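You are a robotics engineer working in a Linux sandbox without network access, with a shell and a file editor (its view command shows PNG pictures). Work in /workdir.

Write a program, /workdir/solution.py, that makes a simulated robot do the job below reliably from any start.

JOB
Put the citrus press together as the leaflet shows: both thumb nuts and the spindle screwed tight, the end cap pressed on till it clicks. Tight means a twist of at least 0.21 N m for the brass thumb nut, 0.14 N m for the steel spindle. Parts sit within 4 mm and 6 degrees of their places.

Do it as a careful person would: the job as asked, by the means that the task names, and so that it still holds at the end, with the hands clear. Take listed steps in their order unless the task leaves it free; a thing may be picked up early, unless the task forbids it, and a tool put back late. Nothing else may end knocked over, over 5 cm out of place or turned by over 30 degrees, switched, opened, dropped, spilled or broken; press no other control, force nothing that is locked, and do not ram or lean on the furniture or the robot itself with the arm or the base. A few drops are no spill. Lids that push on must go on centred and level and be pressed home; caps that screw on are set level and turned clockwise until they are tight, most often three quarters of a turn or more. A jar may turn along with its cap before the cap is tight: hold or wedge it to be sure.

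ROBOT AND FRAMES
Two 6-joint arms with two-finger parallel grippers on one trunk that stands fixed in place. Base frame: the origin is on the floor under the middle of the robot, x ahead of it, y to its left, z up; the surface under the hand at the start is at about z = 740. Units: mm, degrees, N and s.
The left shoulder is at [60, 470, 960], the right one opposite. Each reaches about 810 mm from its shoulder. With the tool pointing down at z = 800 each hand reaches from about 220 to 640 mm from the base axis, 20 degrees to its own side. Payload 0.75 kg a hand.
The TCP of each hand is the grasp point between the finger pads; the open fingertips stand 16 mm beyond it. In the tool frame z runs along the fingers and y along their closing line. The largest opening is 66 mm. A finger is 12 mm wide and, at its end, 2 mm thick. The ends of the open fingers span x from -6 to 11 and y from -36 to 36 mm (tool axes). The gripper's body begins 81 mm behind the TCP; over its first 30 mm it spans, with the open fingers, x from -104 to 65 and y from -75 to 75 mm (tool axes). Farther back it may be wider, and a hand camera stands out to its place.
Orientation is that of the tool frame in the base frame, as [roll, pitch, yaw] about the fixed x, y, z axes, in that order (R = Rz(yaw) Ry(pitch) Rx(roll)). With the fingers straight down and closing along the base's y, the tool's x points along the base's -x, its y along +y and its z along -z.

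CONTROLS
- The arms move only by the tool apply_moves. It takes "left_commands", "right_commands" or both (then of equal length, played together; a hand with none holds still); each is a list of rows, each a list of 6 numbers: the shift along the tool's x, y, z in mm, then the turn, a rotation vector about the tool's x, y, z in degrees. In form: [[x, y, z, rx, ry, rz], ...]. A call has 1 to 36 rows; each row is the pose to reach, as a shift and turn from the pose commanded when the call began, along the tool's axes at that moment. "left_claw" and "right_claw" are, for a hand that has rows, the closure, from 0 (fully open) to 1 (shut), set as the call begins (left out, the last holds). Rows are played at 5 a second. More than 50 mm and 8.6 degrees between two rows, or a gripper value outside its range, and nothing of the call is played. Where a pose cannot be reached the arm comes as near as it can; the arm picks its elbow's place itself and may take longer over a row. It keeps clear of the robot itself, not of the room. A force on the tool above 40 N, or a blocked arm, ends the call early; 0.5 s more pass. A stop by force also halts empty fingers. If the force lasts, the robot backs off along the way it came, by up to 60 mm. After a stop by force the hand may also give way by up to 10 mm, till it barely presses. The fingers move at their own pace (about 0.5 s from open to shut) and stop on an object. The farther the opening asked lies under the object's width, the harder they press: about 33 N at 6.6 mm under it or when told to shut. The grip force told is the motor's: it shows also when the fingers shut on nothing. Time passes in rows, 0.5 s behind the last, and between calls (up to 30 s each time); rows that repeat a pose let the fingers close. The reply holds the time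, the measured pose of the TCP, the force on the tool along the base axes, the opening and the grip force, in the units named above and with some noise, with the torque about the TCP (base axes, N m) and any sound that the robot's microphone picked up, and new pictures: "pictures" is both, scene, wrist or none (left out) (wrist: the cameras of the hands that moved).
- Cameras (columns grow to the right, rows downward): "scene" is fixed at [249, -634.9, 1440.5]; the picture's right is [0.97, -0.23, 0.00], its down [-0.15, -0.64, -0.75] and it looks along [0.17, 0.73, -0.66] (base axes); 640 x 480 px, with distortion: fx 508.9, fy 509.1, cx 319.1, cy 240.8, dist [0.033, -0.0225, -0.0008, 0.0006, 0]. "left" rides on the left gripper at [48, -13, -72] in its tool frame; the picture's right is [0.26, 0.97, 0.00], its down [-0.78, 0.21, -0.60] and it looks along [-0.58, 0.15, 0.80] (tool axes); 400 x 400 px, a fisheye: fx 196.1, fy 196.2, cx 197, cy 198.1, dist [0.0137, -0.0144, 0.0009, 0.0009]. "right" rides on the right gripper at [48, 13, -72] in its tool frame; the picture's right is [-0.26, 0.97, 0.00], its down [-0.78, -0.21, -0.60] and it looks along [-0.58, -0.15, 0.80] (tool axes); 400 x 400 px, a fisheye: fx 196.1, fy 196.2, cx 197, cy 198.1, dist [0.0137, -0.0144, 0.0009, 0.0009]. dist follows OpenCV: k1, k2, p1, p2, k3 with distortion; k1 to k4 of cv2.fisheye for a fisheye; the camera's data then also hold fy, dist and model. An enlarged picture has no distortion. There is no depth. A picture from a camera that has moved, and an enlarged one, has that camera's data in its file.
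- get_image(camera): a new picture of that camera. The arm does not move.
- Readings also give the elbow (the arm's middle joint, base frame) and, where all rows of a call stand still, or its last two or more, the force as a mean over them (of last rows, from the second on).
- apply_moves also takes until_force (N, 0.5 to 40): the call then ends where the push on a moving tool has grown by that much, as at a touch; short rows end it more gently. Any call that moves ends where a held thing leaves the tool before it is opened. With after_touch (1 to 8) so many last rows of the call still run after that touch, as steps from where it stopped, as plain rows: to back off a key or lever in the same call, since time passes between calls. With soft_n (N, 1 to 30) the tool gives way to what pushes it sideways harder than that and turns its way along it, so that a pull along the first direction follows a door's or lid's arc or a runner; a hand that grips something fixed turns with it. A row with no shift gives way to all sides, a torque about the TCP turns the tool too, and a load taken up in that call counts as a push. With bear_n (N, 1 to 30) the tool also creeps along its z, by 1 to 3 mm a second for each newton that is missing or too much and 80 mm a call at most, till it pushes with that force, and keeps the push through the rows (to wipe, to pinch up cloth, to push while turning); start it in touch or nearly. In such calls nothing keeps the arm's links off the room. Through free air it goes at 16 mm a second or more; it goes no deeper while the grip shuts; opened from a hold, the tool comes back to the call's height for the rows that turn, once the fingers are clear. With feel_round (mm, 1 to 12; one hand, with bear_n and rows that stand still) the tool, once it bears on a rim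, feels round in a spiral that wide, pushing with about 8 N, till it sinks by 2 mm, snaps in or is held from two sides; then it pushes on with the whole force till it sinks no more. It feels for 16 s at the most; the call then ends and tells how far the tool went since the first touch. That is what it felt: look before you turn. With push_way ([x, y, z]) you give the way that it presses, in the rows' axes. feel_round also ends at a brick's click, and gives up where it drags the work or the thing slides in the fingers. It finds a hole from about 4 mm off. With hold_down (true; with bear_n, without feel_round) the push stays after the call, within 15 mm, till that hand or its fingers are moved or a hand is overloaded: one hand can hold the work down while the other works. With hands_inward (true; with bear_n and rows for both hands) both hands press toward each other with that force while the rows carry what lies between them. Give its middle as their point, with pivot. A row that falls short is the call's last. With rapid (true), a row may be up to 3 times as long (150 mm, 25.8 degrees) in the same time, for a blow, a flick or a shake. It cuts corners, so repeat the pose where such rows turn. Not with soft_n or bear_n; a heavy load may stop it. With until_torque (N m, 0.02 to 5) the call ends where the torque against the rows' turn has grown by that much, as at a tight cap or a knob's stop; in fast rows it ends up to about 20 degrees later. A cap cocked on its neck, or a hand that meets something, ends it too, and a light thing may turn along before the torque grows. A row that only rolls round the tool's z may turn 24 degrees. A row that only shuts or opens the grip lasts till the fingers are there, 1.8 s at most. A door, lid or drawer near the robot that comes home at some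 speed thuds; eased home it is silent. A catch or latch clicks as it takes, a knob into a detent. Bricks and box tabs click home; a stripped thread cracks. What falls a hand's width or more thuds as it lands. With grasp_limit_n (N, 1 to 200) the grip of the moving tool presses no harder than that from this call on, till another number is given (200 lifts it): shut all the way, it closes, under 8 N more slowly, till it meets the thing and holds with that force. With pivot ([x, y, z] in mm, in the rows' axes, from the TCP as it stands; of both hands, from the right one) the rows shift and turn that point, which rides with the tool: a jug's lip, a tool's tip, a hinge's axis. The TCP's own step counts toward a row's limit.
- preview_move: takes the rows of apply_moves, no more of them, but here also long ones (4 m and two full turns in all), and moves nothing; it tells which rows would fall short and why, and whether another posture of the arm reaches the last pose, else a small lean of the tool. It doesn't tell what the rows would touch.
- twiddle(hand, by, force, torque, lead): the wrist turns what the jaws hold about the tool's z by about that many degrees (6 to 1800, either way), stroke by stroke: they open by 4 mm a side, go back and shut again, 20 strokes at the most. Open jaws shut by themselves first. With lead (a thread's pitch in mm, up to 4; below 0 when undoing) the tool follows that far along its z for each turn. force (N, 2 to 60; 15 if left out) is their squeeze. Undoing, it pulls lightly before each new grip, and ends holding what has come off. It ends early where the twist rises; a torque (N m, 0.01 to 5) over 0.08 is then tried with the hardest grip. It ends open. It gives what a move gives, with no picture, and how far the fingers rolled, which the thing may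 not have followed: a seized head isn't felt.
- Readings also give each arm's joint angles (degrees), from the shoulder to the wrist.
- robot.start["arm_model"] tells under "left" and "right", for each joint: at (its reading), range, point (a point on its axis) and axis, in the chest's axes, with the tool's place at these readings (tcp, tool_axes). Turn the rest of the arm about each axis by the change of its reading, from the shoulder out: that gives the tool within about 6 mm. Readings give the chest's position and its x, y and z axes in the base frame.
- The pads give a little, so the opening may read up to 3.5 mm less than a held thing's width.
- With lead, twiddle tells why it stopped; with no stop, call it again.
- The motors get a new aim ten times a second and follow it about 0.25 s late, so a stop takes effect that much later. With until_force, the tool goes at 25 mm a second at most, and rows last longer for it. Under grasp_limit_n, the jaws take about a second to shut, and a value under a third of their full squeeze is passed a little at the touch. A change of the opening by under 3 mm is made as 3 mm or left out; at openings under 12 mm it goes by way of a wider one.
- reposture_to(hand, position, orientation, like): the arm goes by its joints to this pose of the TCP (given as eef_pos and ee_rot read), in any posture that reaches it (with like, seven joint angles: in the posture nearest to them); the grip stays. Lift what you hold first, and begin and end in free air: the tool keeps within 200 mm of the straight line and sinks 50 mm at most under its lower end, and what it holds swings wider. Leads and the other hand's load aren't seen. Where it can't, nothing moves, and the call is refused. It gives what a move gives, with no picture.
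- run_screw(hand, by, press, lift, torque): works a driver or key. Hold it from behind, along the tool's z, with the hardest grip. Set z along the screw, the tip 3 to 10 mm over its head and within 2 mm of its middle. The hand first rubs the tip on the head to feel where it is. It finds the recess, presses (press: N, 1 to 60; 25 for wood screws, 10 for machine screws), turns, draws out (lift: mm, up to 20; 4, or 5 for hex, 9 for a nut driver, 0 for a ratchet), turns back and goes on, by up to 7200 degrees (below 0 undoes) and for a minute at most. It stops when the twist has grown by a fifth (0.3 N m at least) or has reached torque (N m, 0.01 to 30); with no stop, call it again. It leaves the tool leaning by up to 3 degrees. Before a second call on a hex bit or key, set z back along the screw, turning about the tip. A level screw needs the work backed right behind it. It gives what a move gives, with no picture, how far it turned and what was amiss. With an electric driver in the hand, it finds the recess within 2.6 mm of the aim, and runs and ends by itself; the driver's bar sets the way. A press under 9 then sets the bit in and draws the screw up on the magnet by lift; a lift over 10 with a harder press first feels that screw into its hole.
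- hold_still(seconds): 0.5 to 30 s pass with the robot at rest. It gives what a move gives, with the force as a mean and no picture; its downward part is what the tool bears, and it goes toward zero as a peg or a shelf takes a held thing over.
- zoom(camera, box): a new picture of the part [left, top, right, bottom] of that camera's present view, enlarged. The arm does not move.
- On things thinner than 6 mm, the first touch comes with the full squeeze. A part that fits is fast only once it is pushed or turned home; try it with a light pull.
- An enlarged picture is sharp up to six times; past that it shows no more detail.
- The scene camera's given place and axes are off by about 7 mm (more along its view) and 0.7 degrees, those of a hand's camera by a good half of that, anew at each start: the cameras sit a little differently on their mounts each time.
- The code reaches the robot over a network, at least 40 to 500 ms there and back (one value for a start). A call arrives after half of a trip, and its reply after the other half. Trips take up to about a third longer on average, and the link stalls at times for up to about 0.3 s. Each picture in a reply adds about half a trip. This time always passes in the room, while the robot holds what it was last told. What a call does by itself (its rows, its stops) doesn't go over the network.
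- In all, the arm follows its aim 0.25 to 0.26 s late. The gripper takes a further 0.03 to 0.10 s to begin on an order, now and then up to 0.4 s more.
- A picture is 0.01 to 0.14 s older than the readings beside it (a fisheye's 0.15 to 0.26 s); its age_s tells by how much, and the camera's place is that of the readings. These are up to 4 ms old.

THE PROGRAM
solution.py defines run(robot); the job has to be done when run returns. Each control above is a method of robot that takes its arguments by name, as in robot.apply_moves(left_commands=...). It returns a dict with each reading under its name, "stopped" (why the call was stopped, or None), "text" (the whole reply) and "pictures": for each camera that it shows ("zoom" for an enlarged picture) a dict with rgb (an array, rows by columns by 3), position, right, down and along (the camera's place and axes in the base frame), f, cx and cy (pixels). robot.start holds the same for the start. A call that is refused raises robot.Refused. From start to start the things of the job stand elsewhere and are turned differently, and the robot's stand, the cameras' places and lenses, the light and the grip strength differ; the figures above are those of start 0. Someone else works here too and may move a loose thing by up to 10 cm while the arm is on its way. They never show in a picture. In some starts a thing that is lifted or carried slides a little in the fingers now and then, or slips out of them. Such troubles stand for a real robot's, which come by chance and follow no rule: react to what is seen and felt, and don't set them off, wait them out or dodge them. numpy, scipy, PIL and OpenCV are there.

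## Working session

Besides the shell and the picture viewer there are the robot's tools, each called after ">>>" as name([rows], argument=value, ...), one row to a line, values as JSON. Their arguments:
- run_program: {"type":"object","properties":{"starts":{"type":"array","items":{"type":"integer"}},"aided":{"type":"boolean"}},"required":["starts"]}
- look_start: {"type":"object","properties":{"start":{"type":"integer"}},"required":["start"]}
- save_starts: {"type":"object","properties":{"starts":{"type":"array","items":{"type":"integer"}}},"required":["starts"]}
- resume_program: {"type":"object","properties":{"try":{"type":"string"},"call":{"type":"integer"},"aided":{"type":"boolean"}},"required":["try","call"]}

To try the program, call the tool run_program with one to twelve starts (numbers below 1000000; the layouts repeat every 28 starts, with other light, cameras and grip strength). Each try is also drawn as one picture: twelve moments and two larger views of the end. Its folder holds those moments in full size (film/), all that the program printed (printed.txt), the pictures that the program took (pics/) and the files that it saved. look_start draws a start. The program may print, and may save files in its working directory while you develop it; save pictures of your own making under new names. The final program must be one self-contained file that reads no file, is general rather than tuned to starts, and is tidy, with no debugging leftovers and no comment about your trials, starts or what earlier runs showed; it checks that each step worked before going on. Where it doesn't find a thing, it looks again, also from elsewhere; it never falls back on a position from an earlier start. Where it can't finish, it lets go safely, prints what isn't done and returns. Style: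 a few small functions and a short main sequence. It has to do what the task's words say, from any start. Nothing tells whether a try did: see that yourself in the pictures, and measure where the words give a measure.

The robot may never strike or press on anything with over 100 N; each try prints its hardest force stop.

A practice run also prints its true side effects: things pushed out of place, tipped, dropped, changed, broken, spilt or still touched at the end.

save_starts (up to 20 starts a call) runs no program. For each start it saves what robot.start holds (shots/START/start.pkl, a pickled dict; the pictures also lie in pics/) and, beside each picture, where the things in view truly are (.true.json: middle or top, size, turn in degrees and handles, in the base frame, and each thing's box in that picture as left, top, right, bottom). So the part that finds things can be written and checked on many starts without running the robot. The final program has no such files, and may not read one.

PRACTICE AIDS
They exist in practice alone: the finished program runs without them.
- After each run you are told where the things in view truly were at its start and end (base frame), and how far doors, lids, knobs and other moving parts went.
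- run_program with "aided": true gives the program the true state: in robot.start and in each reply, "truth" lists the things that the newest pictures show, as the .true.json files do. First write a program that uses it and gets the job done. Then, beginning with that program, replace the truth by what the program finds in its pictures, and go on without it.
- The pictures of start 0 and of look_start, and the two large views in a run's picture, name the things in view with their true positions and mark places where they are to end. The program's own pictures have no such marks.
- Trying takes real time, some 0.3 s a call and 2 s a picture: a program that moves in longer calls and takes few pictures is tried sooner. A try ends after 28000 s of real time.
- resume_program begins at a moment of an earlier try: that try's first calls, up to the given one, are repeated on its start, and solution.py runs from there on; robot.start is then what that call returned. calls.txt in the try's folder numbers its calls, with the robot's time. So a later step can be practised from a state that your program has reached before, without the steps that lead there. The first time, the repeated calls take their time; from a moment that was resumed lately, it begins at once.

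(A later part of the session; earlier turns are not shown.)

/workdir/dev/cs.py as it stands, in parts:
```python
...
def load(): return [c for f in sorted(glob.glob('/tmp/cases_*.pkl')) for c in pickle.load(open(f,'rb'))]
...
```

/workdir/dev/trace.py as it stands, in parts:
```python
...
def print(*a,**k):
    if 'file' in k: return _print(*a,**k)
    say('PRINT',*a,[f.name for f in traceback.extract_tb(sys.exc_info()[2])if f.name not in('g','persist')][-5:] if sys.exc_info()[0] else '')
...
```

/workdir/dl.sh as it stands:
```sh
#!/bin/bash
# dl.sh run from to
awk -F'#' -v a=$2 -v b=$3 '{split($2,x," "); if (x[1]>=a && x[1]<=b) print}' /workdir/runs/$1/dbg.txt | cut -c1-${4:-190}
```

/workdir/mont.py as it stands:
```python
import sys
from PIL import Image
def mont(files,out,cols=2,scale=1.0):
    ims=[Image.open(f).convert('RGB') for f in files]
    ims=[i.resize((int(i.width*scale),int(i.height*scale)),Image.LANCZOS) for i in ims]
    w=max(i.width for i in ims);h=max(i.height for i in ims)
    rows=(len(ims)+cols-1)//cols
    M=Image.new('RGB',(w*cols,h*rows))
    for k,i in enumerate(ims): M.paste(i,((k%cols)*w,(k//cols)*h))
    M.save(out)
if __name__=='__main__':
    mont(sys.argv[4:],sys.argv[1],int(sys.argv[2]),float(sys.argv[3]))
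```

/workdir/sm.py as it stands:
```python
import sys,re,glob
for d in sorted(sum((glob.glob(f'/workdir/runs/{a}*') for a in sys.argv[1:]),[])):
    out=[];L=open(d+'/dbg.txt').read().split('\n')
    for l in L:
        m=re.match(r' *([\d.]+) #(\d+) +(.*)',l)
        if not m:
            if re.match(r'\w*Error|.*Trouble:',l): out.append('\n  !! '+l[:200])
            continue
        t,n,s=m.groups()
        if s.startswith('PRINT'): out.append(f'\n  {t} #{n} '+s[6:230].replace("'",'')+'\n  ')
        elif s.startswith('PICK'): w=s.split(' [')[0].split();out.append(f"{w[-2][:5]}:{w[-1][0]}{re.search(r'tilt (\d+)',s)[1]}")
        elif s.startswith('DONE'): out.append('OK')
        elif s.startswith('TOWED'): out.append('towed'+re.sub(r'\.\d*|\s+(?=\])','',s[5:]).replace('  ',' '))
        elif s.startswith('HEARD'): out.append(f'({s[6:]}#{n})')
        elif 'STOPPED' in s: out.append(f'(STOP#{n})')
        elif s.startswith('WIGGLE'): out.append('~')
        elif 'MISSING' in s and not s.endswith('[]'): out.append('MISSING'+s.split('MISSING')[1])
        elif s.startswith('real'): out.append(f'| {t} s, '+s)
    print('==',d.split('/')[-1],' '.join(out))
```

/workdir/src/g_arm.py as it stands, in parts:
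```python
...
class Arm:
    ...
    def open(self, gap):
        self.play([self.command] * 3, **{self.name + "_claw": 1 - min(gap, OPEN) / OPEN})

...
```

```bash
cd /workdir; python3 sm.py 032_start19 032_start9; cat runs/032_start19/printed.txt | tail -20; ls runs/032_start19 | grep -v '^v' | head -40; ls shots shots/19 shots/19/pics
```

```text
== 032_start19 cap:r0 
  136.5 #107 Trouble: the end cap is not where it was [bring_base_near, set_down, pick, approach, confirm]
   cap:l37 nut:l0 (thud, thud#220) 
  300.2 #224 Trouble: the thumb nut is not where it was [bring_base_near, set_down, put_down, confirm]
   MISSING ['thumb nut'] towed [496  4] -5 bridg:l0 cap:l0 towed [420 50] -22 towed [342 96] -28 dish:l45 OK beake:l50 OK sleev:r55 OK sleev:r55 OK brack:l10 OK cone:r60 cone:r45 OK sieve:r45 OK reame:r35 OK sprin:l0 ~ ~ 
  1163.8 #819 Trouble: the spring does not sit in its place [put_in, release, inspect]
   MISSING ['thumb nut'] sprin:r35 ~ (STOP#925) 
  1280.1 #925 Trouble: stopped in row 5 (right hand): the force on the tool changed by as much as was asked; the commanded pose now lies on the rows line, as far along as the tool got [go, go, follow, follow, play]
   MISSING ['thumb nut'] sprin:l0 (STOP#1040) 
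  1406.5 #1040 Trouble: stopped in row 6 (left hand): the force on the tool changed by as much as was asked; the commanded pose now lies on the rows line, as far along as the tool got [go, go, follow, follow, play]
   (thud#1055) 
  1426.8 #1057 Trouble: the spring is not where it was [get_clear, put_down, confirm]
   
  !! AttributeError: 'NoneType' object has no attribute 'camera' | 1444.9 s, real 1609 s cpu 286 s 269 MB
== 032_start9 MISSING ['spindle'] plate:l25 bridg:l0 (STOP#132) 
  206.5 #132 Trouble: stopped in row 4 (left hand): the held thing left the tool; the commanded pose is now the measured one [go, go, follow, follow, play]
   bridg:l0 brack:l0 
  382.3 #257 Trouble: the left arm went another way [tow, approach, travel, follow, follow]
   towed [458 17] 101 brack:l10 brack:r35 towed [406 90] 118 towed [377 124] 110 dish:l45 OK beake:l50 OK sleev:r55 OK sleev:r62 OK nut:r0 bridg:r0 brack:r10 (STOP#661) 
  1067.8 #661 Trouble: stopped in row 1 (right hand): the force on the tool passed its limit at 40 N (the readings are from after the stop); the commanded pose is now the measured one [set_down, pick, grasp, shut, play]
   brack:r0 brack:l10 ~ OK cone:l45 OK sieve:r0 (STOP#862) 
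  1340.5 #862 Trouble: stopped in row 4 (right hand): the held thing left the tool; the commanded pose is now the measured one [go, go, follow, follow, play]
   sieve:r0 sieve:l0 OK reame:r0 reame:l0 OK sprin:r35 ~ 
  1656.1 #1079 Trouble: the spring does not sit in its place [put_in, release, inspect]
   
  !! AttributeError: 'NoneType' object has no attribute 'camera' | 1675.7 s, real 1595 s cpu 239 s 262 MB
calls.txt
ck_beaker.pkl
ck_bracket.pkl
ck_cone.pkl
ck_dish.pkl
ck_reamer.pkl
ck_sieve.pkl
ck_sleeve+.pkl
ck_sleeve-.pkl
ck_survey.pkl
ck_towed.pkl
dbg.txt
film
film.png
log.pkl
pics
printed.txt
solution.py
shots:
0
1
10
11
12
13
14
15
16
17
18
19
2
3
4
5
6
7
8
9

shots/19:
pics
start.pkl

shots/19/pics:
000_left.json
000_left.png
000_left.true.json
000_right.json
000_right.png
000_right.true.json
000_scene.json
000_scene.png
000_scene.true.json
```

View /workdir/start0/pics/000_scene.png

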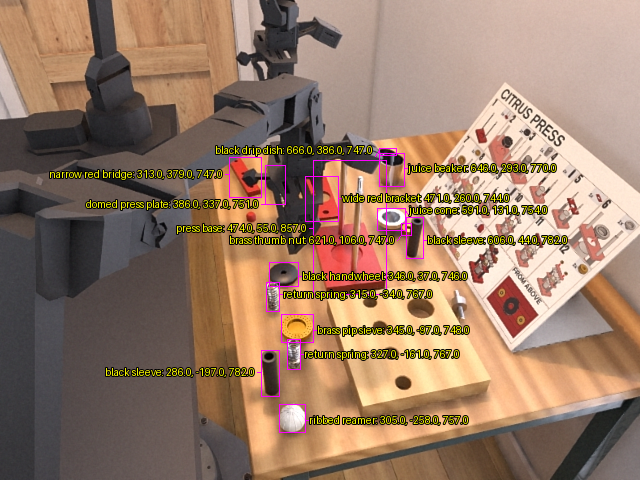

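```bash
cd /workdir; python3 mont.py /tmp/m.png 4 0.62 shots/{0,1,2,3,4,5,6,7,8,9,10,19}/pics/000_scene.png; ./dl.sh 032_start19 100 230 | grep -v "go \|follow" | head -70
```

```text
  99.7 #101 base(548,-36,0) sleev(291,-380,0) brack(513,199,-0) bridg(307,99,-0) cap(397,-12,-0) reame(284,-327,0) rack(507,-289,-0) sleev(746,-259,0) dish(492,363,0) sieve(329,-229,0) handw
  99.7 #101 CHECKPOINT survey
  99.7 #101 PICK end cap right [397. -12.] -> [ 285. -120.  740.] tilt 0 cost 3.2
 134.6 #104   look r r26 cap 0.84 n206 s1.9
 136.5 #106   look r r26 X cap 0.00 n274 s0.3
 136.5 #107   cal r 107 None
 136.5 #107   look r r40 X cap 0.01 n170 s0.1
 136.5 #107 PRINT Trouble: the end cap is not where it was ['bring_base_near', 'set_down', 'pick', 'approach', 'confirm']
 143.9 #111   cal l 111 base 0.83 n698 s0.9
 143.9 #112   cal r 112 base 0.81 n547 s0.7
 148.1 #114   cal l 114 base 0.75 n353 s0.8
 151.6 #123   cal l 123 base 0.84 n302 s0.7
 155.2 #130   cal l 130 base 0.84 n359 s0.3
 158.7 #137   cal l 137 base 0.86 n28 s0.4
 166.6 #146   cal r 146 base 0.98 n134 s1.0
 170.0 #155   cal r 155 base 0.79 n244 s0.5
 173.5 #162   cal r 162 base 0.88 n428 s0.7
 177.1 #169   cal r 169 X base 0.50 n245 s0.4
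 181.5 #176 base(548,-36,0) sleev(291,-380,0) brack(513,199,-0) bridg(307,99,0) reame(284,-327,0) rack(507,-289,-0) sleev(746,-259,0) dish(491,363,-0) sieve(329,-229,0) handw(373,-122,-0) nu
 181.5 #176 PICK end cap left [473.  46.] -> [360. 180. 740.] tilt 37 cost 3.3
 219.7 #180   look l r26 cap 0.91 n181 s1.5
 221.6 #182   look l r26 cap 0.90 n247 s1.2
 230.4 #189   look l r26 cap 0.86 n207 s0.7
 230.4 #189   held gap 18.8 in hand [-0.51 -0.1   0.38 -0.   -0.3  -0.  ]
 233.1 #191   look l r26 cap 0.87 n205 s0.2
 235.0 #193   look l r26 cap 0.87 n205 s0.3
 242.9 #199   look l r26 cap 0.94 n178 s0.9
 249.7 #201 PICK thumb nut left [425.  98.] -> [600. 375. 740.] tilt 0 cost 2.3
 276.8 #204   look l r31 nut 0.75 n233 s2.4
 278.7 #206   look l r31 nut 0.79 n248 s1.4
 287.2 #213   look l r31 nut 0.87 n226 s0.4
 287.2 #213   held gap 28.5 in hand [-0.62 -0.08 -0.79 -0.04  0.64 -0.  ]
 290.5 #215   look l r31 nut 0.86 n214 s0.8
 292.4 #217   look l r31 nut 0.92 n212 s1.6
 296.7 #220 HEARD thud, thud
 300.2 #223   look l r31 X nut 0.20 n233 s1.7
 300.2 #224   look l r45 X nut 0.21 n160 s1.2
 300.2 #224 PRINT Trouble: the thumb nut is not where it was ['bring_base_near', 'set_down', 'put_down', 'confirm']
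 305.8 #227   cal l 227 base 0.84 n699 s1.1
 305.8 #228   cal r 228 base 0.80 n547 s0.7
 309.9 #230   cal l 230 base 0.73 n371 s0.6
```

View /tmp/m.png

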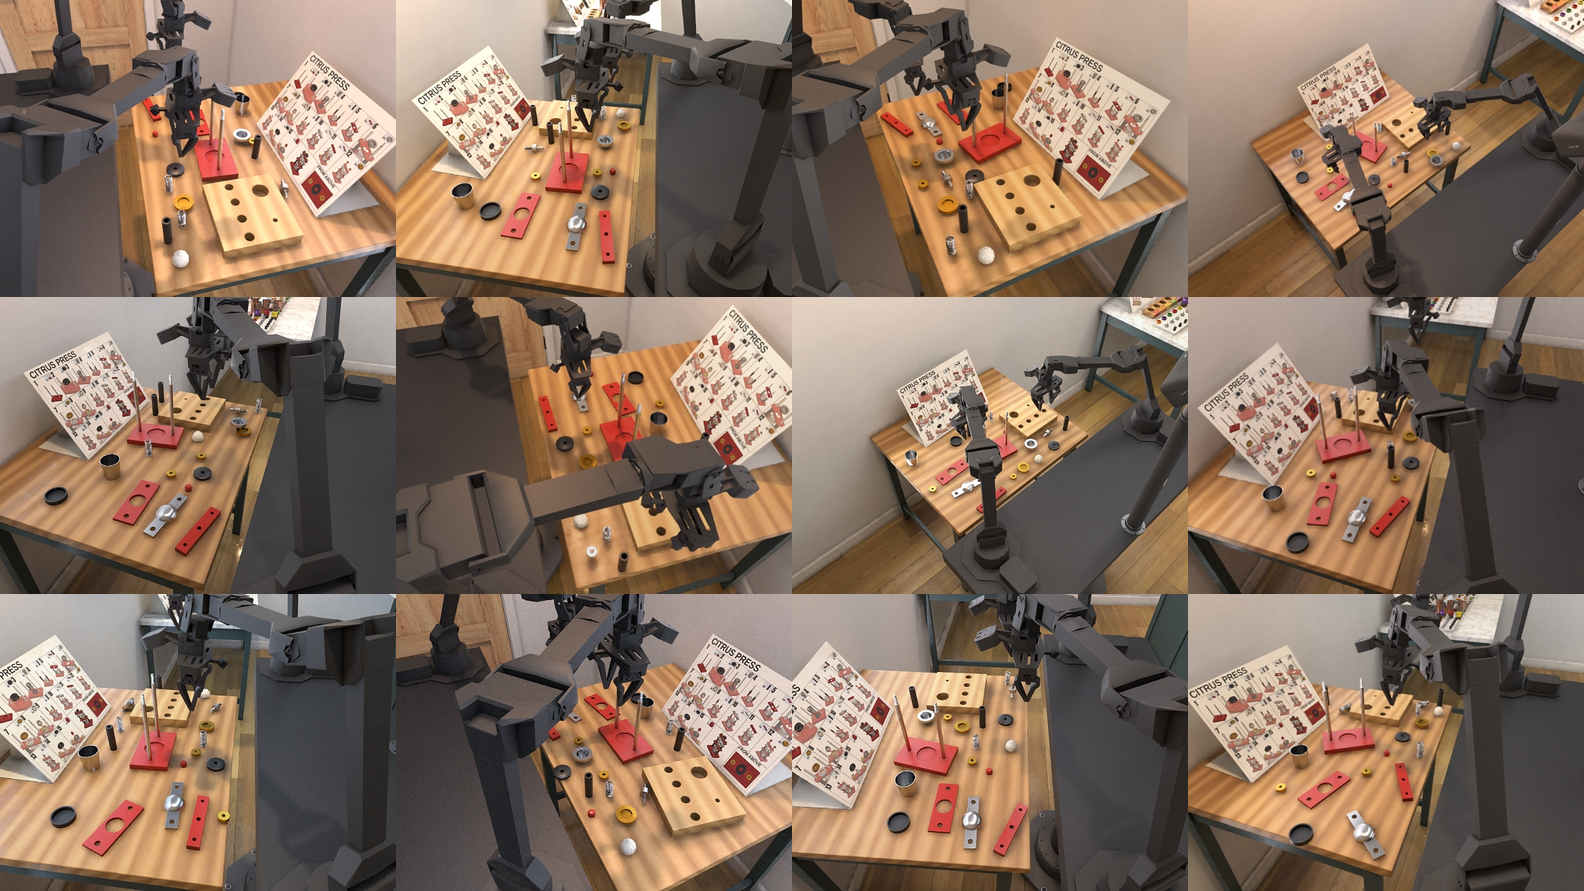

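```bash
cd /workdir; ./dl.sh 032_start19 213 226; grep -n "#101 " runs/032_start19/dbg.txt | cut -c1-600; cd runs/032_start19; python3 ../../mont.py /tmp/m.png 4 0.9 v0213.jpg v0215.jpg v0217.jpg v0223.jpg v0224.jpg v1057.jpg; ls film; cat ../../shots/19/pics/000_scene.true.json | python3 -c "
import json,sys
d=json.load(sys.stdin)
for t in (d if isinstance(d,list) else d['things']): print(t)" | cut -c1-200
```

```text
 287.2 #213   look l r31 nut 0.87 n226 s0.4
 287.2 #213   held gap 28.5 in hand [-0.62 -0.08 -0.79 -0.04  0.64 -0.  ]
 290.5 #215   look l r31 nut 0.86 n214 s0.8
 292.4 #216     go l by [  0.8  -3.2 -76.6] err [ 0.9 -0.5  2.4] 0.44 F [-3.  1.  0.] 
 292.4 #217   look l r31 nut 0.92 n212 s1.6
 293.8 #218     go l by [-0.6  0.4 -8. ] err [-0.6  0.5 -0.6] 0.41 F [-7. -0.  1.] 
 295.3 #219     go l by [ 0.6 -0.5 -8.4] err [ 1.2 -0.3  1.4] 0.31 F [-2.  0.  1.] T
 296.7 #220 HEARD thud, thud
 298.6 #221     go l by [ 0.  0. 25.] err [-0.1 -0.   2.4] 0.16 F [ 1.  0. -2.] 
 300.2 #222     go l by [-2.   3.6 63.4] err [ 0.1 -0.8  1.5] 0.25 F [ 1. -1. -3.] 
 300.2 #223   look l r31 X nut 0.20 n233 s1.7
 300.2 #224   look l r45 X nut 0.21 n160 s1.2
 300.2 #224 PRINT Trouble: the thumb nut is not where it was ['bring_base_near', 'set_down', 'put_down', 'confirm']
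24:  99.7 #101 base(548,-36,0) sleev(291,-380,0) brack(513,199,-0) bridg(307,99,-0) cap(397,-12,-0) reame(284,-327,0) rack(507,-289,-0) sleev(746,-259,0) dish(492,363,0) sieve(329,-229,0) handw(373,-123,-0) nut(426,98,0) nut(631,242,-0) plate(346,309,0) beake(636,122,0) sprin(290,-39,0) sprin(362,-299,0) cone(640,-226,5,T42) spind(357,-368,13,T90) MISSING []
25:  99.7 #101 CHECKPOINT survey
26:  99.7 #101 PICK end cap right [397. -12.] -> [ 285. -120.  740.] tilt 0 cost 3.2
00_0s.png
01_37s.png
02_63s.png
03_133s.png
04_214s.png
05_326s.png
06_446s.png
07_620s.png
08_867s.png
09_1133s.png
10_1255s.png
11_1445s.png
{'name': 'press base', 'centre': [540.0, -32.0, 857.0], 'size': [170.0, 110.0, 235.0], 'yaw': 32.0, 'tilt': 0, 'foot_top_z': [740.0, 975.0], 'box': [216, 135, 302, 260]}
{'name': 'black drip dish', 'centre': [479.0, 365.0, 747.0], 'size': [58.0, 58.0, 14.0], 'yaw': -26.0, 'tilt': 0, 'foot_top_z': [740.0, 754.0], 'box': [162, 370, 203, 408]}
{'name': 'juice beaker', 'centre': [626.0, 127.0, 770.0], 'size': [56.0, 56.0, 60.0], 'yaw': -94.0, 'tilt': 0, 'foot_top_z': [740.0, 800.0], 'box': [164, 243, 196, 283]}
{'name': 'wide red bracket', 'centre': [503.0, 202.0, 744.0], 'size': [152.0, 58.0, 8.0], 'yaw': -110.0, 'tilt': 0, 'foot_top_z': [740.0, 748.0], 'box': [177, 285, 263, 349]}
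{'name': 'juice cone', 'centre': [635.0, -220.0, 755.0], 'size': [58.0, 58.0, 29.0], 'yaw': -78.0, 'tilt': 42, 'foot_top_z': [717.0, 794.0], 'box': [243, 175, 265, 193]}
{'name': 'brass pip sieve', 'centre': [324.0, -227.0, 748.0], 'size': [54.0, 54.0, 16.0], 'yaw': -93.0, 'tilt': 0, 'foot_top_z': [740.0, 756.0], 'box': [366, 201, 390, 216]}
{'name': 'ribbed reamer', 'centre': [280.0, -326.0, 757.0], 'size': [37.0, 37.0, 35.0], 'yaw': -102.0, 'tilt': 0, 'foot_top_z': [740.0, 775.0], 'box': [397, 181, 413, 197]}
{'name': 'black sleeve', 'centre': [288.0, -378.0, 782.0], 'size': [22.0, 22.0, 85.0], 'yaw': -156.0, 'tilt': 0, 'foot_top_z': [740.0, 825.0], 'box': [402, 152, 414, 184]}
{'name': 'return spring', 'centre': [283.0, -38.0, 767.0], 'size': [20.0, 20.0, 55.0], 'yaw': 13.0, 'tilt': 0, 'foot_top_z': [740.0, 795.0], 'box': [370, 238, 381, 266]}
{'name': 'black sleeve', 'centre': [741.0, -252.0, 782.0], 'size': [22.0, 22.0, 85.0], 'yaw': -7.0, 'tilt': 0, 'foot_top_z': [740.0, 825.0], 'box': [216, 148, 229, 181]}
{'name': 'return spring', 'centre': [358.0, -298.0, 767.0], 'size': [20.0, 20.0, 55.0], 'yaw': -171.0, 'tilt': 0, 'foot_top_z': [740.0, 795.0], 'box': [367, 174, 377, 197]}
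{'name': 'domed press plate', 'centre': [334.0, 310.0, 751.0], 'size': [152.0, 56.0, 22.0], 'yaw': -40.0, 'tilt': 0, 'foot_top_z': [740.0, 762.0], 'box': [256, 349, 319, 432]}
{'name': 'narrow red bridge', 'centre': [298.0, 100.0, 747.0], 'size': [152.0, 30.0, 14.0], 'yaw': 116.0, 'tilt': 0, 'foot_top_z': [740.0, 754.0], 'box': [334, 273, 364, 336]}
{'name': 'black handwheel', 'centre': [367.0, -121.0, 746.0], 'size': [56.0, 56.0, 12.0], 'yaw': 86.0, 'tilt': 0, 'foot_top_z': [740.0, 752.0], 'box': [334, 222, 359, 240]}
{'name': 'brass thumb nut', 'centre': [416.0, 100.0, 747.0], 'size': [30.0, 30.0, 15.0], 'yaw': 92.0, 'tilt': 0, 'foot_top_z': [740.0, 755.0], 'box': [280, 280, 296, 294]}
{'name': 'brass thumb nut', 'centre': [620.0, 246.0, 747.0], 'size': [30.0, 30.0, 15.0], 'yaw': -92.0, 'tilt': 0, 'foot_top_z': [740.0, 755.0], 'box': [141, 306, 159, 321]}
```

View /tmp/m.png

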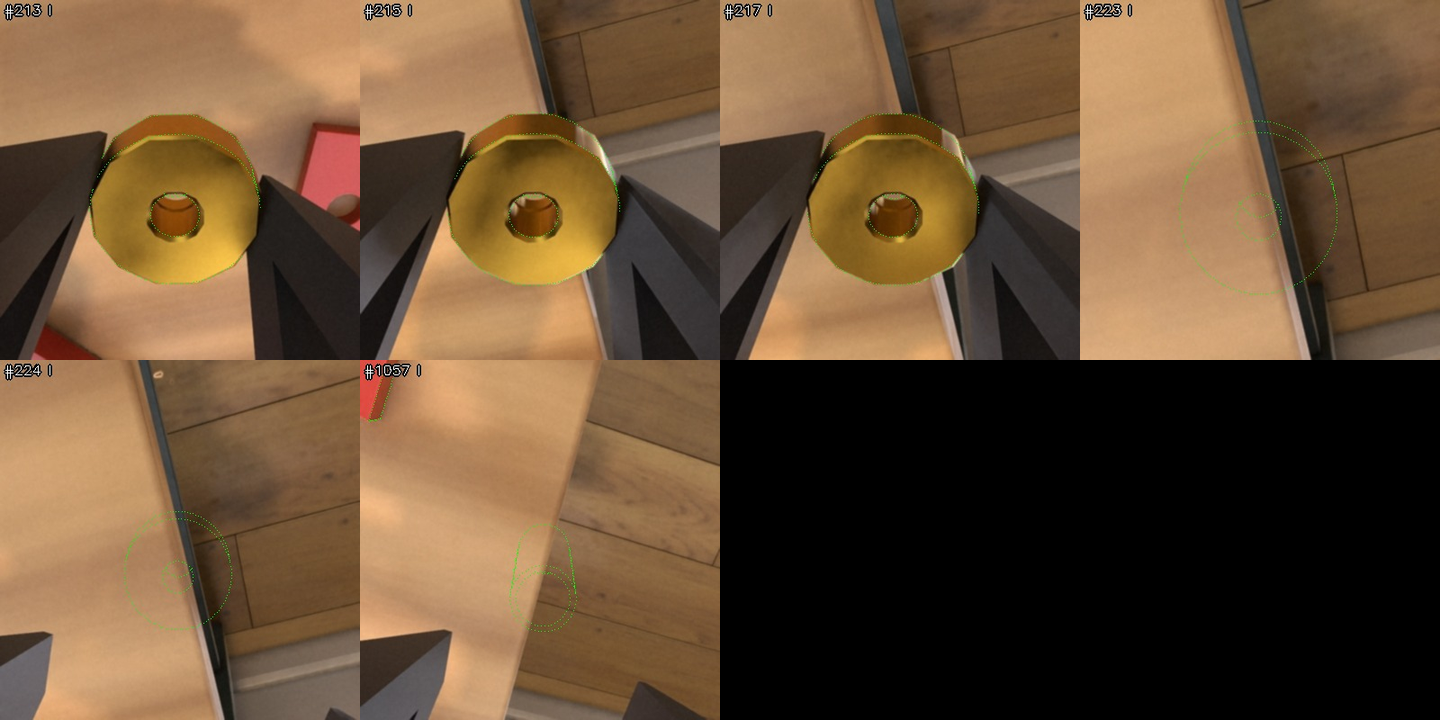

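```bash
cd /workdir; cat > /tmp/rect.py <<'E'
import json,cv2,numpy as np,pickle
from scipy.spatial import ConvexHull
ims=[]
for s in range(20):
    j=json.load(open(f'shots/{s}/pics/000_scene.json'));im=cv2.imread(f'shots/{s}/pics/000_scene.png')
    if s==0: print(j)
    R=np.array([j['right'],j['down'],j['along']]);p=np.array(j['position'])
    k=3.6
    X,Y=np.meshgrid(np.arange(1100,100,-k),np.arange(620,-620,-k),indexing='ij')
    P=(np.stack([X,Y,0*X+740],-1)-p)@R.T
    u=P[...,0]/P[...,2]*j['f']+j['cx'];v=P[...,1]/P[...,2]*j['f']+j['cy']
    u[P[...,2]<1]=-9
    o=cv2.remap(im,np.float32(u),np.float32(v),1)
    d=json.load(open(f'shots/{s}/pics/000_scene.true.json'));d=d if isinstance(d,list) else d['things']
    pts=np.array([t['centre'][:2] for t in d]);px=lambda a:np.int32(np.c_[(620-a[:,1])/k,(1100-a[:,0])/k])
    cv2.polylines(o,[px(pts[ConvexHull(pts).vertices])],True,(0,255,0),1)
    cv2.polylines(o,[px(np.array([[680,400],[680,-400],[300,-400],[300,400]]))],True,(255,255,0),1)
    cv2.putText(o,str(s),(5,20),0,.7,(255,255,255),2)
    ims.append(o)
cv2.imwrite('/tmp/m.png',np.vstack([np.hstack(ims[i*4:i*4+4]) for i in range(5)]))
E
python3 /tmp/rect.py
```

```text
{'position': [249.0, -634.9, 1440.5], 'right': [0.9735, -0.2286, 0.0], 'down': [-0.1512, -0.6438, -0.7501], 'along': [0.1715, 0.7303, -0.6613], 'f': 508.9, 'cx': 319.1, 'cy': 240.8, 'fy': 509.1, 'dist': [0.033, -0.0225, -0.0008, 0.0006, 0], 'model': 'radial', 'age_s': 0.037}
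```

View /tmp/m.png

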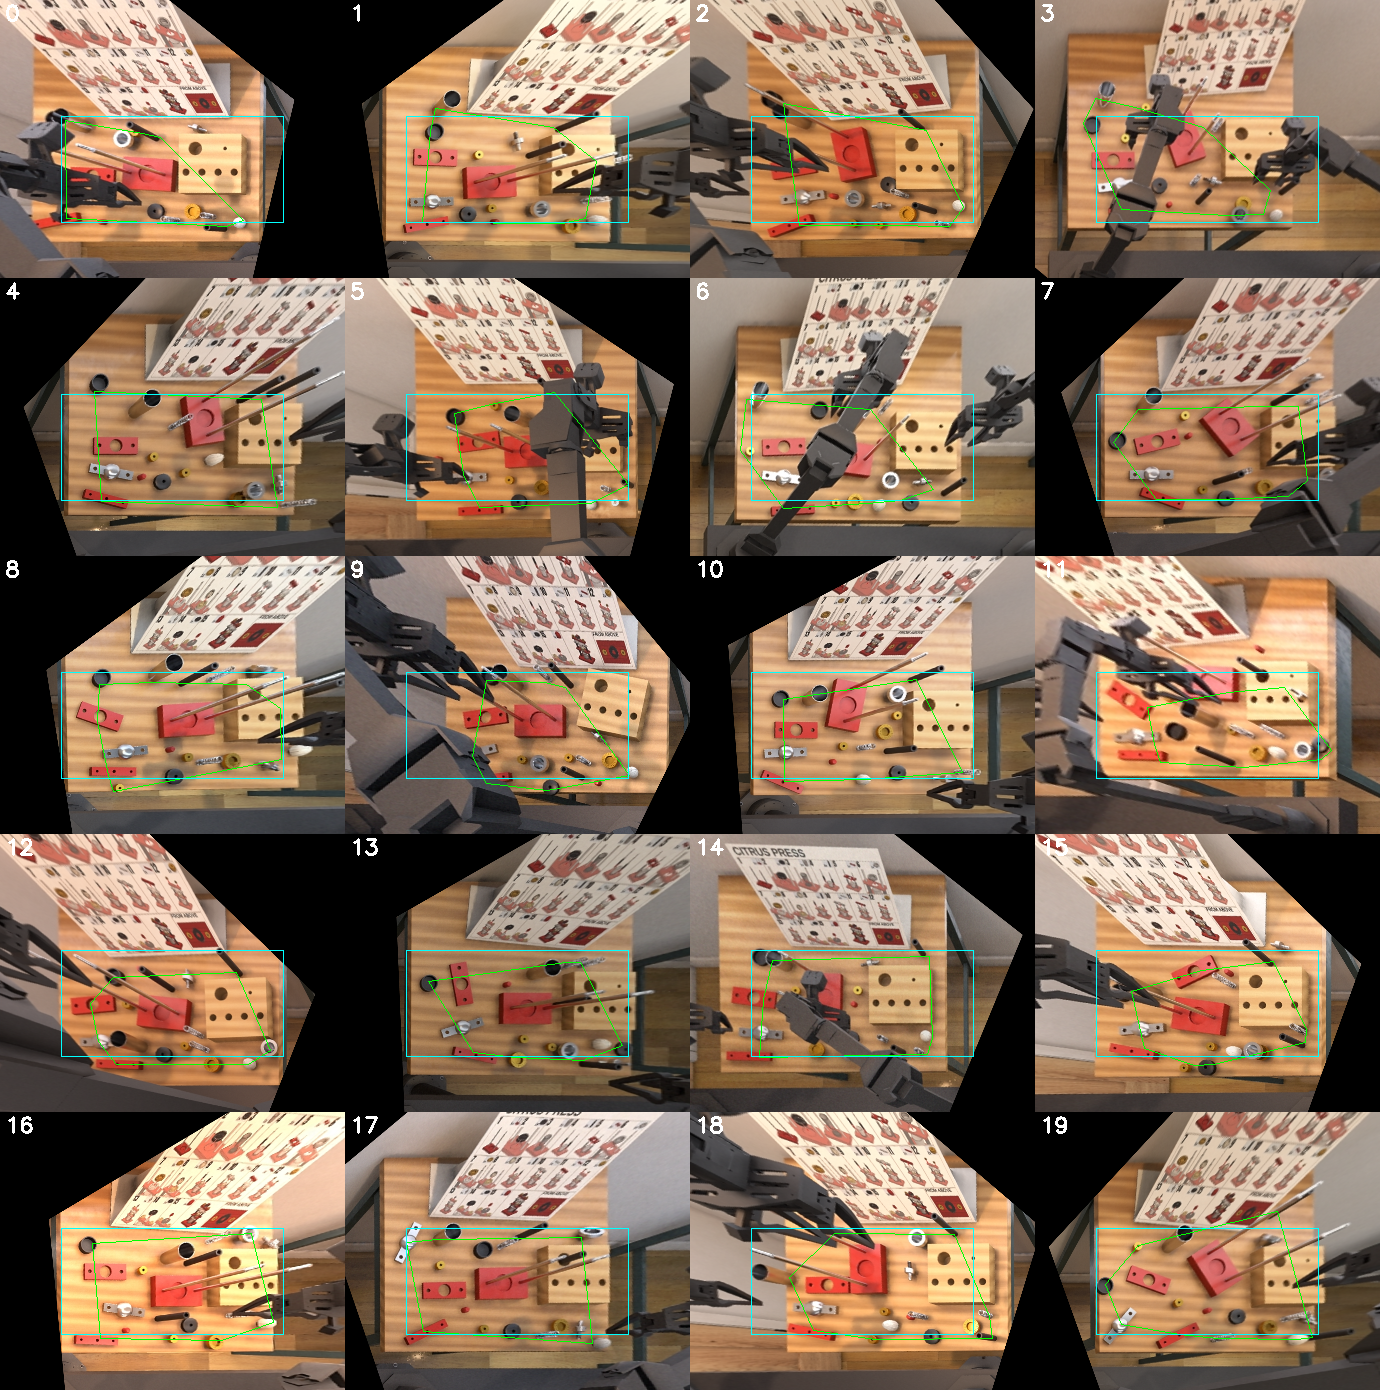

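```bash
cd /workdir; ./dl.sh 032_start19 745 822 170; ./dl.sh 032_start9 1010 1080 170
```

```text
1080.0 #745     go l by [ -2.4   1.9 -65.3] err [ 1.8  0.6 -0.3] 0.12 F [ 0. -0.  1.] 
1080.0 #746   look l r40 spring 0.64 n223 s1.4
1081.9 #747     go l by [ -1.3  -1.3 -28.9] err [ 0.2  0.9 -0.6] 0.30 F [1. 0. 0.] 
1085.0 #749     go l by [ 0.  0. 15.] err [-0.1 -0.8  0.5] 0.19 F [ 2. -3. -4.] 
1086.6 #750     go l by [-0.1  0.4 79.7] err [-0.7  0.5 -1.3] 0.11 F [ 0. -1. -2.] 
1086.6 #751   look l r40 spring 0.69 n166 s0.9
1086.6 #751   held gap 18.1 in hand [ 1.42 -0.12  0.81  0.11  0.15  0.  ]
1090.6 #753   look r r30 base 0.89 n49 s0.6; spring 0.62 n117 s3.6
1090.6 #754   look l r30 base 0.70 n249 s3.7; spring 0.56 n238 s2.7
1092.6 #755     go l by [ -3.8   4.3 -14.1] err [ 0.5 -0.2 -0.9] 0.26 F [ 3. -5.  2.] 
1092.6 #756   look r r30 base 0.93 n45 s0.8; spring 0.59 n94 s4.9
1092.6 #757   look l r30 base 0.58 n233 s2.9; spring 0.56 n235 s3.3
1094.5 #758     go l by [-2.2  1.3 -2.7] err [ 1.  -0.1 -0.9] 0.28 F [ 3. -4.  1.] 
1096.1 #759     go l by [ -1.    0.1 -10.1] err [0.5 0.6 5.5] 0.61 F [ 3. -2.  5.] T
1096.1 #759  WIGGLE spring offset [0.76 5.62 0.6 ] [0.59 0.48 5.62]
1101.8 #760     follow l 24 to [-56.  10.  85.  -0.  85.   1.] dq [ 0.1 -0.6 -0.3  0.   0.1 -0.1]
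1101.8 #760     go l by [-0.5 -0.6 -5.5] err [0.4 0.3 5.5] 0.76 F [ 1. -2.  6.] T
1101.8 #760  wiggled spring offset [0.87 5.61 0.74] [0.85 0.22 5.61]
1101.8 #761   cal r 761 None
1101.8 #761   look r r30 spring 0.50 n82 s2.6
1101.8 #762   look l r30 base 0.58 n188 s2.5; spring 0.48 n210 s2.0
1104.2 #763     go l by [-2.2  3.2  6.2] err [-0.3 -0.5 -0.2] 0.30 F [ 1. -2. -2.] T
1104.2 #764   cal r 764 None
1104.2 #764   look r r30 spring 0.50 n77 s3.9
1104.2 #765   look l r30 X base 0.40 n198 s1.4; spring 0.43 n222 s2.7
1106.0 #766     go l by [-0.4  0.2 -2.6] err [-0.6  0.3  0.2] 0.15 F [-2.  1.  0.] 
1107.7 #767     go l by [  0.6  -0.3 -11.2] err [-0.1 -0.1  1. ] 0.21 F [-1. -1.  1.] T
1107.7 #768   cal r 768 None
1107.7 #768   look r r30 spring 0.46 n63 s1.9
1107.7 #769   look l r30 base 0.45 n172 s2.7; spring 0.46 n238 s3.0
1107.7 #769  gate 235 spring offset [ 1.17 -7.09  0.85] [-1.09 -0.43 -7.09]
1109.8 #770     go l by [  1.7  -0.7 -14.2] err [-1.  -1.   0.2] 0.33 F [-1. -0.  1.] T
1109.8 #771   cal r 771 None
1109.8 #771   look r r30 spring 0.56 n51 s1.2
1109.8 #772   look l r30 base 0.60 n156 s1.8; spring 0.41 n240 s1.7
1111.7 #773     go l by [ 2.2 -0.2 -3.3] err [0.2 0.2 0.1] 0.05 F [-2.  4. -2.] 
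1113.3 #774     go l by [ -0.2  -0.2 -11.1] err [-0.5  0.3  5.9] 0.44 F [-1.  1. 14.] T
1113.3 #774  WIGGLE spring offset [0.33 5.97 0.44] [-0.24 -0.23  5.97]
1119.0 #775     follow l 24 to [-57.  10.  90.  -0.  82.   1.] dq [-0.1 -0.9  0.1 -0.  -0.1 -0.2]
1119.0 #775     go l by [ 0.5 -0.3 -5.9] err [-0.9  0.1  5.8] 0.88 F [0. 1. 6.] T
1119.0 #775  wiggled spring offset [0.7  5.93 0.87] [-0.19 -0.67  5.93]
1119.0 #776   look r r30 base 0.49 n24 s2.3
1119.0 #777   look l r30 base 0.54 n147 s1.2; spring 0.51 n255 s1.6
1121.4 #778     go l by [ 2.9 -1.4  8.5] err [-3.5  1.2 -1.5] 0.51 F [ 1. -2.  0.] T
1121.4 #779   look r r30 X base 0.44 n17 s2.4
1121.4 #780   look l r30 base 0.69 n161 s1.4; spring 0.54 n241 s1.8
1123.3 #781     go l by [ 4.9 -2.3 -2.5] err [-4.4  0.7 -1.9] 0.91 F [-3.  4.  2.] 
1124.4 #782     go l by [ 4.4 -0.7  1.9] err [-4.4  0.4 -1.7] 0.82 F [-7.  6. -1.] 
1125.4 #783     go l by [ 4.4 -0.4  1.7] err [-4.3  0.1 -1.5] 0.81 F [-8.  7. -3.] 
1126.5 #784     go l by [ 4.3 -0.   1.5] err [-4.1  0.  -1.6] 0.69 F [-8.  6. -2.] 
1128.1 #785     go l by [ 4.1 -0.  -9.4] err [-4.  -0.3  2.1] 0.53 F [-7.  4.  5.] T
1128.1 #786   look r r30 X base 0.30 n28 s2.5
1128.1 #787   look l r30 base 0.65 n146 s1.0; spring 0.52 n240 s1.6
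1130.9 #788     go l by [ 6.1 -2.1 12.1] err [-3.   0.7 -0.3] 0.46 F [-6.  5. -1.] T
1130.9 #789   cal r 789 None
1130.9 #789   look r r30 
1130.9 #790   look l r30 base 0.61 n167 s1.6; spring 0.60 n257 s1.5
1132.7 #791     go l by [ 4.1 -1.5 -2. ] err [-2.6  0.   1.4] 0.57 F [-1. -0.  3.] 
1133.7 #792     go l by [ 2.6 -0.  -1.4] err [-2.4 -0.1  1.4] 0.26 F [-6.  5.  0.] 
1134.7 #793     go l by [ 2.4  0.1 -1.4] err [-2.4 -0.4  1.3] 0.27 F [-7.  7.  2.] 
1135.8 #794     go l by [ 2.4  0.4 -1.3] err [-2.  -0.5  1.4] 0.24 F [-6.  4.  3.] 
1137.6 #795     go l by [  2.    0.5 -12.4] err [-3.3  0.8  2.2] 0.63 F [-8.  7. 10.] T
1137.6 #796   look r r30 X base 0.32 n29 s2.4
1137.6 #797   look l r30 base 0.53 n150 s0.7; spring 0.56 n182 s2.1
1140.5 #798     go l by [ 4.   0.1 12.4] err [-1.8 -1.7 -2.7] 0.51 F [-4.  3. -2.] T
1140.5 #799   look r r30 X base 0.44 n18 s2.4; spring 0.78 n23 s0.9
1140.5 #800   look l r30 base 0.56 n170 s0.4; spring 0.59 n228 s1.9
1142.5 #801     go l by [ 2.4  1.7 -0.9] err [-1.6 -1.6  1.3] 0.44 F [-2. -2.  2.] 
1143.5 #802     go l by [ 1.6  1.7 -1.3] err [-1.7 -1.5  1. ] 0.36 F [-5.  3.  2.] 
1144.5 #803     go l by [ 1.8  1.5 -1. ] err [2.6 1.7 0. ] 0.57 F [-3.  3. -1.] 
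1145.5 #804     go l by [-2.7 -1.7 -0. ] err [2.6 1.9 0.1] 0.49 F [0. 2. 1.] 
1147.2 #805     go l by [ -2.7  -1.9 -11.1] err [0.7 3.2 2.5] 0.22 F [-4.  8.  7.] T
1147.2 #806   look r r30 X base 0.27 n47 s3.3
1147.2 #807   look l r30 base 0.59 n156 s0.6; spring 0.56 n138 s1.4
1147.2 #807  gate 206.5 spring offset [ 3.64 -3.4   1.57] [-1.58  3.28 -3.4 ]
1152.2 #808     go l by [ -0.7  -2.2 -84.4] err [-1.6  0.7 -0.7] 0.52 F [-3.  6.  3.] T
1153.7 #809     go l by [ 1.6 -0.7 -8.3] err [ 0.2  1.2 -1.5] 0.52 F [-4.  5.  3.] T
1153.7 #810   look r r30 base 0.53 n98 s3.7; X sleeve 0.06 n85 s0.1; bracket 0.50 n174 s2.5; X reamer 0.16 n85 s0.4; X sieve 0.30 n125 s1.2; X beaker 0.14 n132 s0.3; spri
1153.7 #811   look l r30 base 0.86 n19 s1.6; sleeve 0.77 n89 s1.9; bracket 0.90 n214 s2.2; spring 0.56 n214 s4.9
1158.5 #813     go l by [ 0.  0. 25.] err [ 1.7  0.1 -0.2] 0.52 F [-0. -0. -2.] 
1160.8 #814     go l by [ -0.4  -9.3 122.8] err [ 0.2 -0.7  0.9] 0.62 F [-2.  4. -2.] 
1163.8 #816   look l r42 base 0.71 n135 s2.1; sleeve 0.99 n89 s1.4; bracket 0.71 n191 s1.7; reamer 0.88 n86 s1.2; sieve 0.97 n98 s1.6; beaker 0.63 n81 s0.6; spring 0.69 n
1163.8 #817   look r r42 X base 0.17 n48 s2.2; X sleeve 0.08 n63 s0.1; bracket 0.47 n161 s1.3; X reamer 0.12 n83 s1.5; X sieve 0.41 n79 s0.8; spring 0.46 n20 s1.4; X cone
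1163.8 #818   look l r42 base 0.69 n138 s0.8; sleeve 1.00 n84 s0.7; bracket 0.75 n175 s0.4; reamer 0.86 n76 s0.6; sieve 0.93 n78 s0.8; spring 0.74 n75 s0.5; cone 0.88 n69
1163.8 #819   look r r42 X base 0.38 n50 s2.9; X sleeve 0.10 n70 s0.1; bracket 0.47 n157 s1.0; X reamer 0.18 n86 s0.9; X sieve 0.43 n76 s0.5; spring 0.50 n20 s0.6; X cone
1163.8 #819 PRINT Trouble: the spring does not sit in its place ['put_in', 'release', 'inspect']
1175.0 #822   cal l 822 base 0.83 n371 s1.3
1548.8 #1010     follow l 25 to [-67.  37.  74.   0.  69.  -7.] dq [-0.1  0.1 -0.2 -0.  -0.3  0.2]
1550.4 #1012   look l r41 reamer 0.76 n134 s1.1
1552.5 #1013     go l by [  0.4   0.3 -54.7] err [ 0.7 -0.   0.2] 0.18 F [-0.  1.  2.] 
1552.5 #1014   look l r41 reamer 0.80 n134 s1.1
1554.9 #1015     go l by [  0.5  -1.1 -35.9] err [ 0.6  0.  -0. ] 0.24 F [-1.  5.  2.] 
1558.3 #1017     go l by [ 0.  0. 15.] err [-0.  -0.  -1.6] 0.17 F [ 1. -0. -3.] 
1560.1 #1018     go l by [-0.8  1.1 77.6] err [0.3 0.4 0.1] 0.10 F [ 0.  0. -2.] 
1560.1 #1019   look l r41 reamer 0.72 n124 s1.0
1560.1 #1019   held gap 35.7 in hand [-0.2  -0.1   0.73  0.76  2.67  0.02]
1564.2 #1021   look r r30 base 0.71 n196 s1.3; reamer 0.92 n99 s1.3
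1564.2 #1022   look l r30 base 0.70 n131 s1.0; reamer 0.85 n214 s3.4
1569.0 #1023     go l by [   1.6   -2.1 -123.3] err [-0.1 -1.   0.6] 0.20 F [0. 0. 2.] 
1569.0 #1024   look r r30 base 0.87 n220 s1.4; reamer 0.89 n82 s1.0; cone 0.94 n49 s1.0; bracket 0.91 n318 s2.1; sieve 0.84 n170 s0.5
1569.0 #1025   look l r30 base 0.93 n42 s0.5; reamer 0.85 n221 s4.0; cone 0.93 n119 s1.7; bracket 0.59 n165 s0.9; sieve 0.91 n185 s1.1
1571.7 #1026     go l by [ 1.6 -0.1 -3.9] err [ 0.3  0.3 -0. ] 0.30 F [-4.  4. -1.] 
1573.5 #1027     go l by [ -0.3  -0.3 -11. ] err [0.5 0.1 0.9] 0.32 F [ 0. -0.  7.] T
1573.5 #1028   look r r30 base 0.87 n222 s1.0; reamer 0.83 n53 s1.1; cone 0.91 n88 s1.0; bracket 0.88 n326 s1.6; sieve 0.82 n117 s0.5
1573.5 #1029   look l r30 base 0.80 n20 s0.3; reamer 0.87 n232 s1.0; cone 0.94 n149 s1.4; bracket 0.65 n132 s0.7; sieve 0.93 n213 s1.8
1573.5 #1029  gate 131.5 reamer offset [ 1.13 -5.43  1.46] [ 1.06  0.38 -5.43]
1576.4 #1030     go l by [ 0.4 -0.4 -4.4] err [1.  0.  3.7] 0.41 F [ 3. -3.  1.] T
1576.4 #1031   look r r30 base 0.88 n222 s0.8; reamer 0.88 n51 s0.8; cone 0.90 n86 s1.6; bracket 0.85 n325 s2.1; sieve 0.80 n110 s0.7
1576.4 #1032   look l r30 base 0.88 n24 s0.3; reamer 0.86 n211 s2.4; cone 0.96 n148 s1.4; bracket 0.59 n155 s0.8; sieve 0.93 n207 s1.6
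1581.5 #1034     go l by [ 0.  0. 25.] err [ 0.6 -0.4  0.6] 0.19 F [ 0.  0. -3.] 
1583.7 #1035     go l by [ -0.9   2.2 110.9] err [-0.2  0.9  0.6] 0.28 F [ 1.  0. -3.] 
1587.0 #1037   look l r43 base 0.81 n344 s0.8; reamer 0.84 n63 s0.7; cone 0.89 n81 s0.4; bracket 0.85 n258 s1.5; sieve 0.93 n130 s0.9
1587.0 #1038   look r r43 base 0.83 n337 s0.8; sleeve 0.95 n41 s0.6; sleeve 0.66 n29 s0.2; reamer 0.91 n90 s1.1; cone 0.89 n74 s1.0; bracket 0.91 n336 s1.6; sieve 0.86 n1
1587.0 #1038 DONE reamer offset [0.18 0.23 1.17] [ 0.13 -0.13  0.23]
1587.0 #1038 CHECKPOINT reamer
1587.0 #1038 PICK spring right [ 339. -241.] -> [397.  71. 853.] tilt 35 cost 2.6
1596.2 #1039     follow r 21 to [ 55.   1. 133. 127. -36. -84.] dq [-0.1  0.1 -0.   0.3 -0.2 -0.2]
1597.8 #1041   look r r40 nut 0.69 n61 s0.5; spring 0.72 n187 s0.5
1600.2 #1042     go r by [  1.    1.9 -63. ] err [-0.6 -0.5 -0.5] 0.43 F [1. 1. 0.] 
1600.2 #1043   look r r40 nut 0.68 n41 s0.7; spring 0.66 n234 s1.1
1602.7 #1044     go r by [  0.9   0.2 -25.2] err [-0.9 -1.9 -0.4] 0.58 F [-0. -0.  1.] 
1603.9 #1045     go r by [0.9 1.9 0.4] err [0.4 0.6 0.1] 0.24 F [-1. -1.  2.] 
1607.3 #1047     go r by [ 0.  0. 15.] err [-1.3  1.4 -0.1] 0.52 F [-0. -0. -2.] 
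1609.2 #1048     go r by [ 0.8 -2.1 73.5] err [-1.2 -0.5 -0.9] 0.37 F [ 0. -1. -2.] 
1609.2 #1049   look r r40 spring 0.66 n216 s1.4
1609.2 #1049   held gap 18.8 in hand [-1.82 -0.37  0.42 -0.46  3.84  0.3 ]
1617.6 #1050     follow r 34 to [60. 36. 45. -6. 65. 10.] dq [-0.1  0.1 -0.2 -0.3  0.2  0.3]
1617.6 #1051   look l r30 base 0.86 n103 s0.6; spring 0.48 n105 s2.1
1617.6 #1052   look r r30 base 0.81 n83 s1.3; spring 0.64 n136 s1.7
1620.2 #1053     go r by [ -1.5   1.9 -19.7] err [ 1.8 -1.6 -2. ] 0.28 F [2. 2. 1.] 
1620.2 #1054   look l r30 base 0.82 n165 s0.9; spring 0.51 n109 s2.5
1620.2 #1055   look r r30 base 0.85 n100 s0.7; spring 0.64 n145 s0.9
1622.6 #1056     go r by [-1.6  1.3  1.6] err [ 0.3  0.6 -0.5] 0.30 F [-4. -7. -3.] 
1624.4 #1057     go r by [ -0.3  -0.6 -10.5] err [ 0.4 -1.1  0.2] 0.18 F [4. 8. 2.] T
1624.4 #1058   look l r30 base 0.79 n172 s0.6; spring 0.52 n119 s0.5
1624.4 #1059   look r r30 base 0.90 n102 s0.6; spring 0.64 n146 s0.7
1624.4 #1059  gate 235 spring offset [ 1.06 -7.06  0.11] [-1.02 -0.29 -7.06]
1627.1 #1060     go r by [ -0.5   0.9 -14.4] err [ 0.9 -1.   0.1] 0.38 F [4. 7. 0.] T
1627.1 #1061   look l r30 base 0.74 n195 s0.5; spring 0.40 n118 s1.3
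1627.1 #1062   look r r30 base 0.87 n98 s0.7; spring 0.63 n144 s1.6
1629.5 #1063     go r by [-1.7  0.1 -3.4] err [ 0.4 -0.3 -1. ] 0.25 F [-4. -7. -2.] 
1631.3 #1064     go r by [ -0.4   0.3 -10. ] err [0.8 0.6 6.6] 0.53 F [3. 6. 6.] T
1631.3 #1064  WIGGLE spring offset [1.49 6.67 0.51] [ 0.51 -1.4   6.67]
1637.2 #1065     follow r 24 to [60. 39. 49. -6. 63. 12.] dq [-0.   0.   0.2 -0.1 -0.1 -0.1]
1637.2 #1065     go r by [-0.8 -0.6 -6.6] err [ 0.5 -0.6 -1.4] 0.20 F [4. 7. 0.] T
1637.2 #1065  wiggled spring offset [ 0.97 -1.45  0.2 ] [-0.93 -0.28 -1.45]
1637.2 #1066   look l r30 base 0.76 n202 s0.3; spring 0.48 n116 s1.0
1637.2 #1067   look r r30 base 0.97 n80 s0.5; spring 0.77 n142 s0.7
1637.2 #1067  gate 206.5 spring offset [ 0.78 -6.3   0.07] [-0.45 -0.63 -6.3 ]
1643.5 #1068     go r by [ -0.7   0.2 -81.2] err [ 0.4 -0.4  0.2] 0.59 F [1. 1. 2.] T
1645.3 #1069     go r by [-0.4  0.4 -9.2] err [0.9 0.6 3.1] 0.46 F [1. 1. 7.] T
1645.3 #1070   look l r30 base 0.79 n285 s1.2; reamer 0.86 n78 s1.3; cone 0.96 n77 s0.8; spring 0.64 n58 s1.8; bracket 0.79 n210 s1.5; sieve 0.84 n133 s0.8
1645.3 #1071   look r r30 base 0.94 n89 s1.9; cone 0.68 n92 s1.0; spring 0.77 n131 s3.7; bracket 0.91 n268 s3.3; sieve 0.67 n67 s0.7
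1650.7 #1073     go r by [ 0.  0. 25.] err [-0.4 -0.6  0.8] 0.33 F [ 0.  1. -3.] 
1653.1 #1074     go r by [  3.4  -2.1 124.8] err [ 0.6 -0.9  0.5] 0.30 F [-4. -7. -2.] 
1656.1 #1076   look l r42 base 0.79 n300 s1.2; reamer 0.87 n77 s0.9; cone 0.92 n80 s0.8; spring 0.64 n97 s1.0; bracket 0.84 n165 s1.6; sieve 0.89 n134 s0.9
1656.1 #1077   look r r42 base 0.88 n243 s0.9; sleeve 0.82 n55 s0.5; reamer 0.92 n85 s1.0; cone 0.86 n77 s0.8; spring 0.52 n116 s1.8; bracket 0.89 n291 s1.7; sieve 0.87 n
1656.1 #1078   look l r42 base 0.80 n304 s1.1; reamer 0.82 n75 s0.4; cone 0.83 n96 s0.4; spring 0.73 n97 s0.3; bracket 0.84 n179 s1.4; sieve 0.92 n131 s0.7
1656.1 #1079   look r r42 base 0.87 n249 s1.3; sleeve 0.84 n61 s0.4; reamer 0.87 n84 s1.1; cone 0.87 n81 s0.5; spring 0.61 n133 s1.1; bracket 0.87 n283 s1.3; sieve 0.88 n
1656.1 #1079 PRINT Trouble: the spring does not sit in its place ['put_in', 'release', 'inspect']
```

```bash
cd /workdir/runs/032_start19; python3 ../../mont.py /tmp/m.png 5 0.85 v0751.jpg v0753.jpg v0754.jpg v0762.jpg v0769.jpg v0777.jpg v0787.jpg v0807.jpg v0810.jpg v0811.jpg v0816.jpg v0817.jpg v0818.jpg v0819.jpg; cd ../032_start9;  python3 ../../mont.py /tmp/m2.png 4 1 v1070.jpg v1071.jpg v1076.jpg v1077.jpg v1078.jpg v1079.jpg ../032_start12/v080{5,6,7,8}.jpg
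```

```text
(no output)
```

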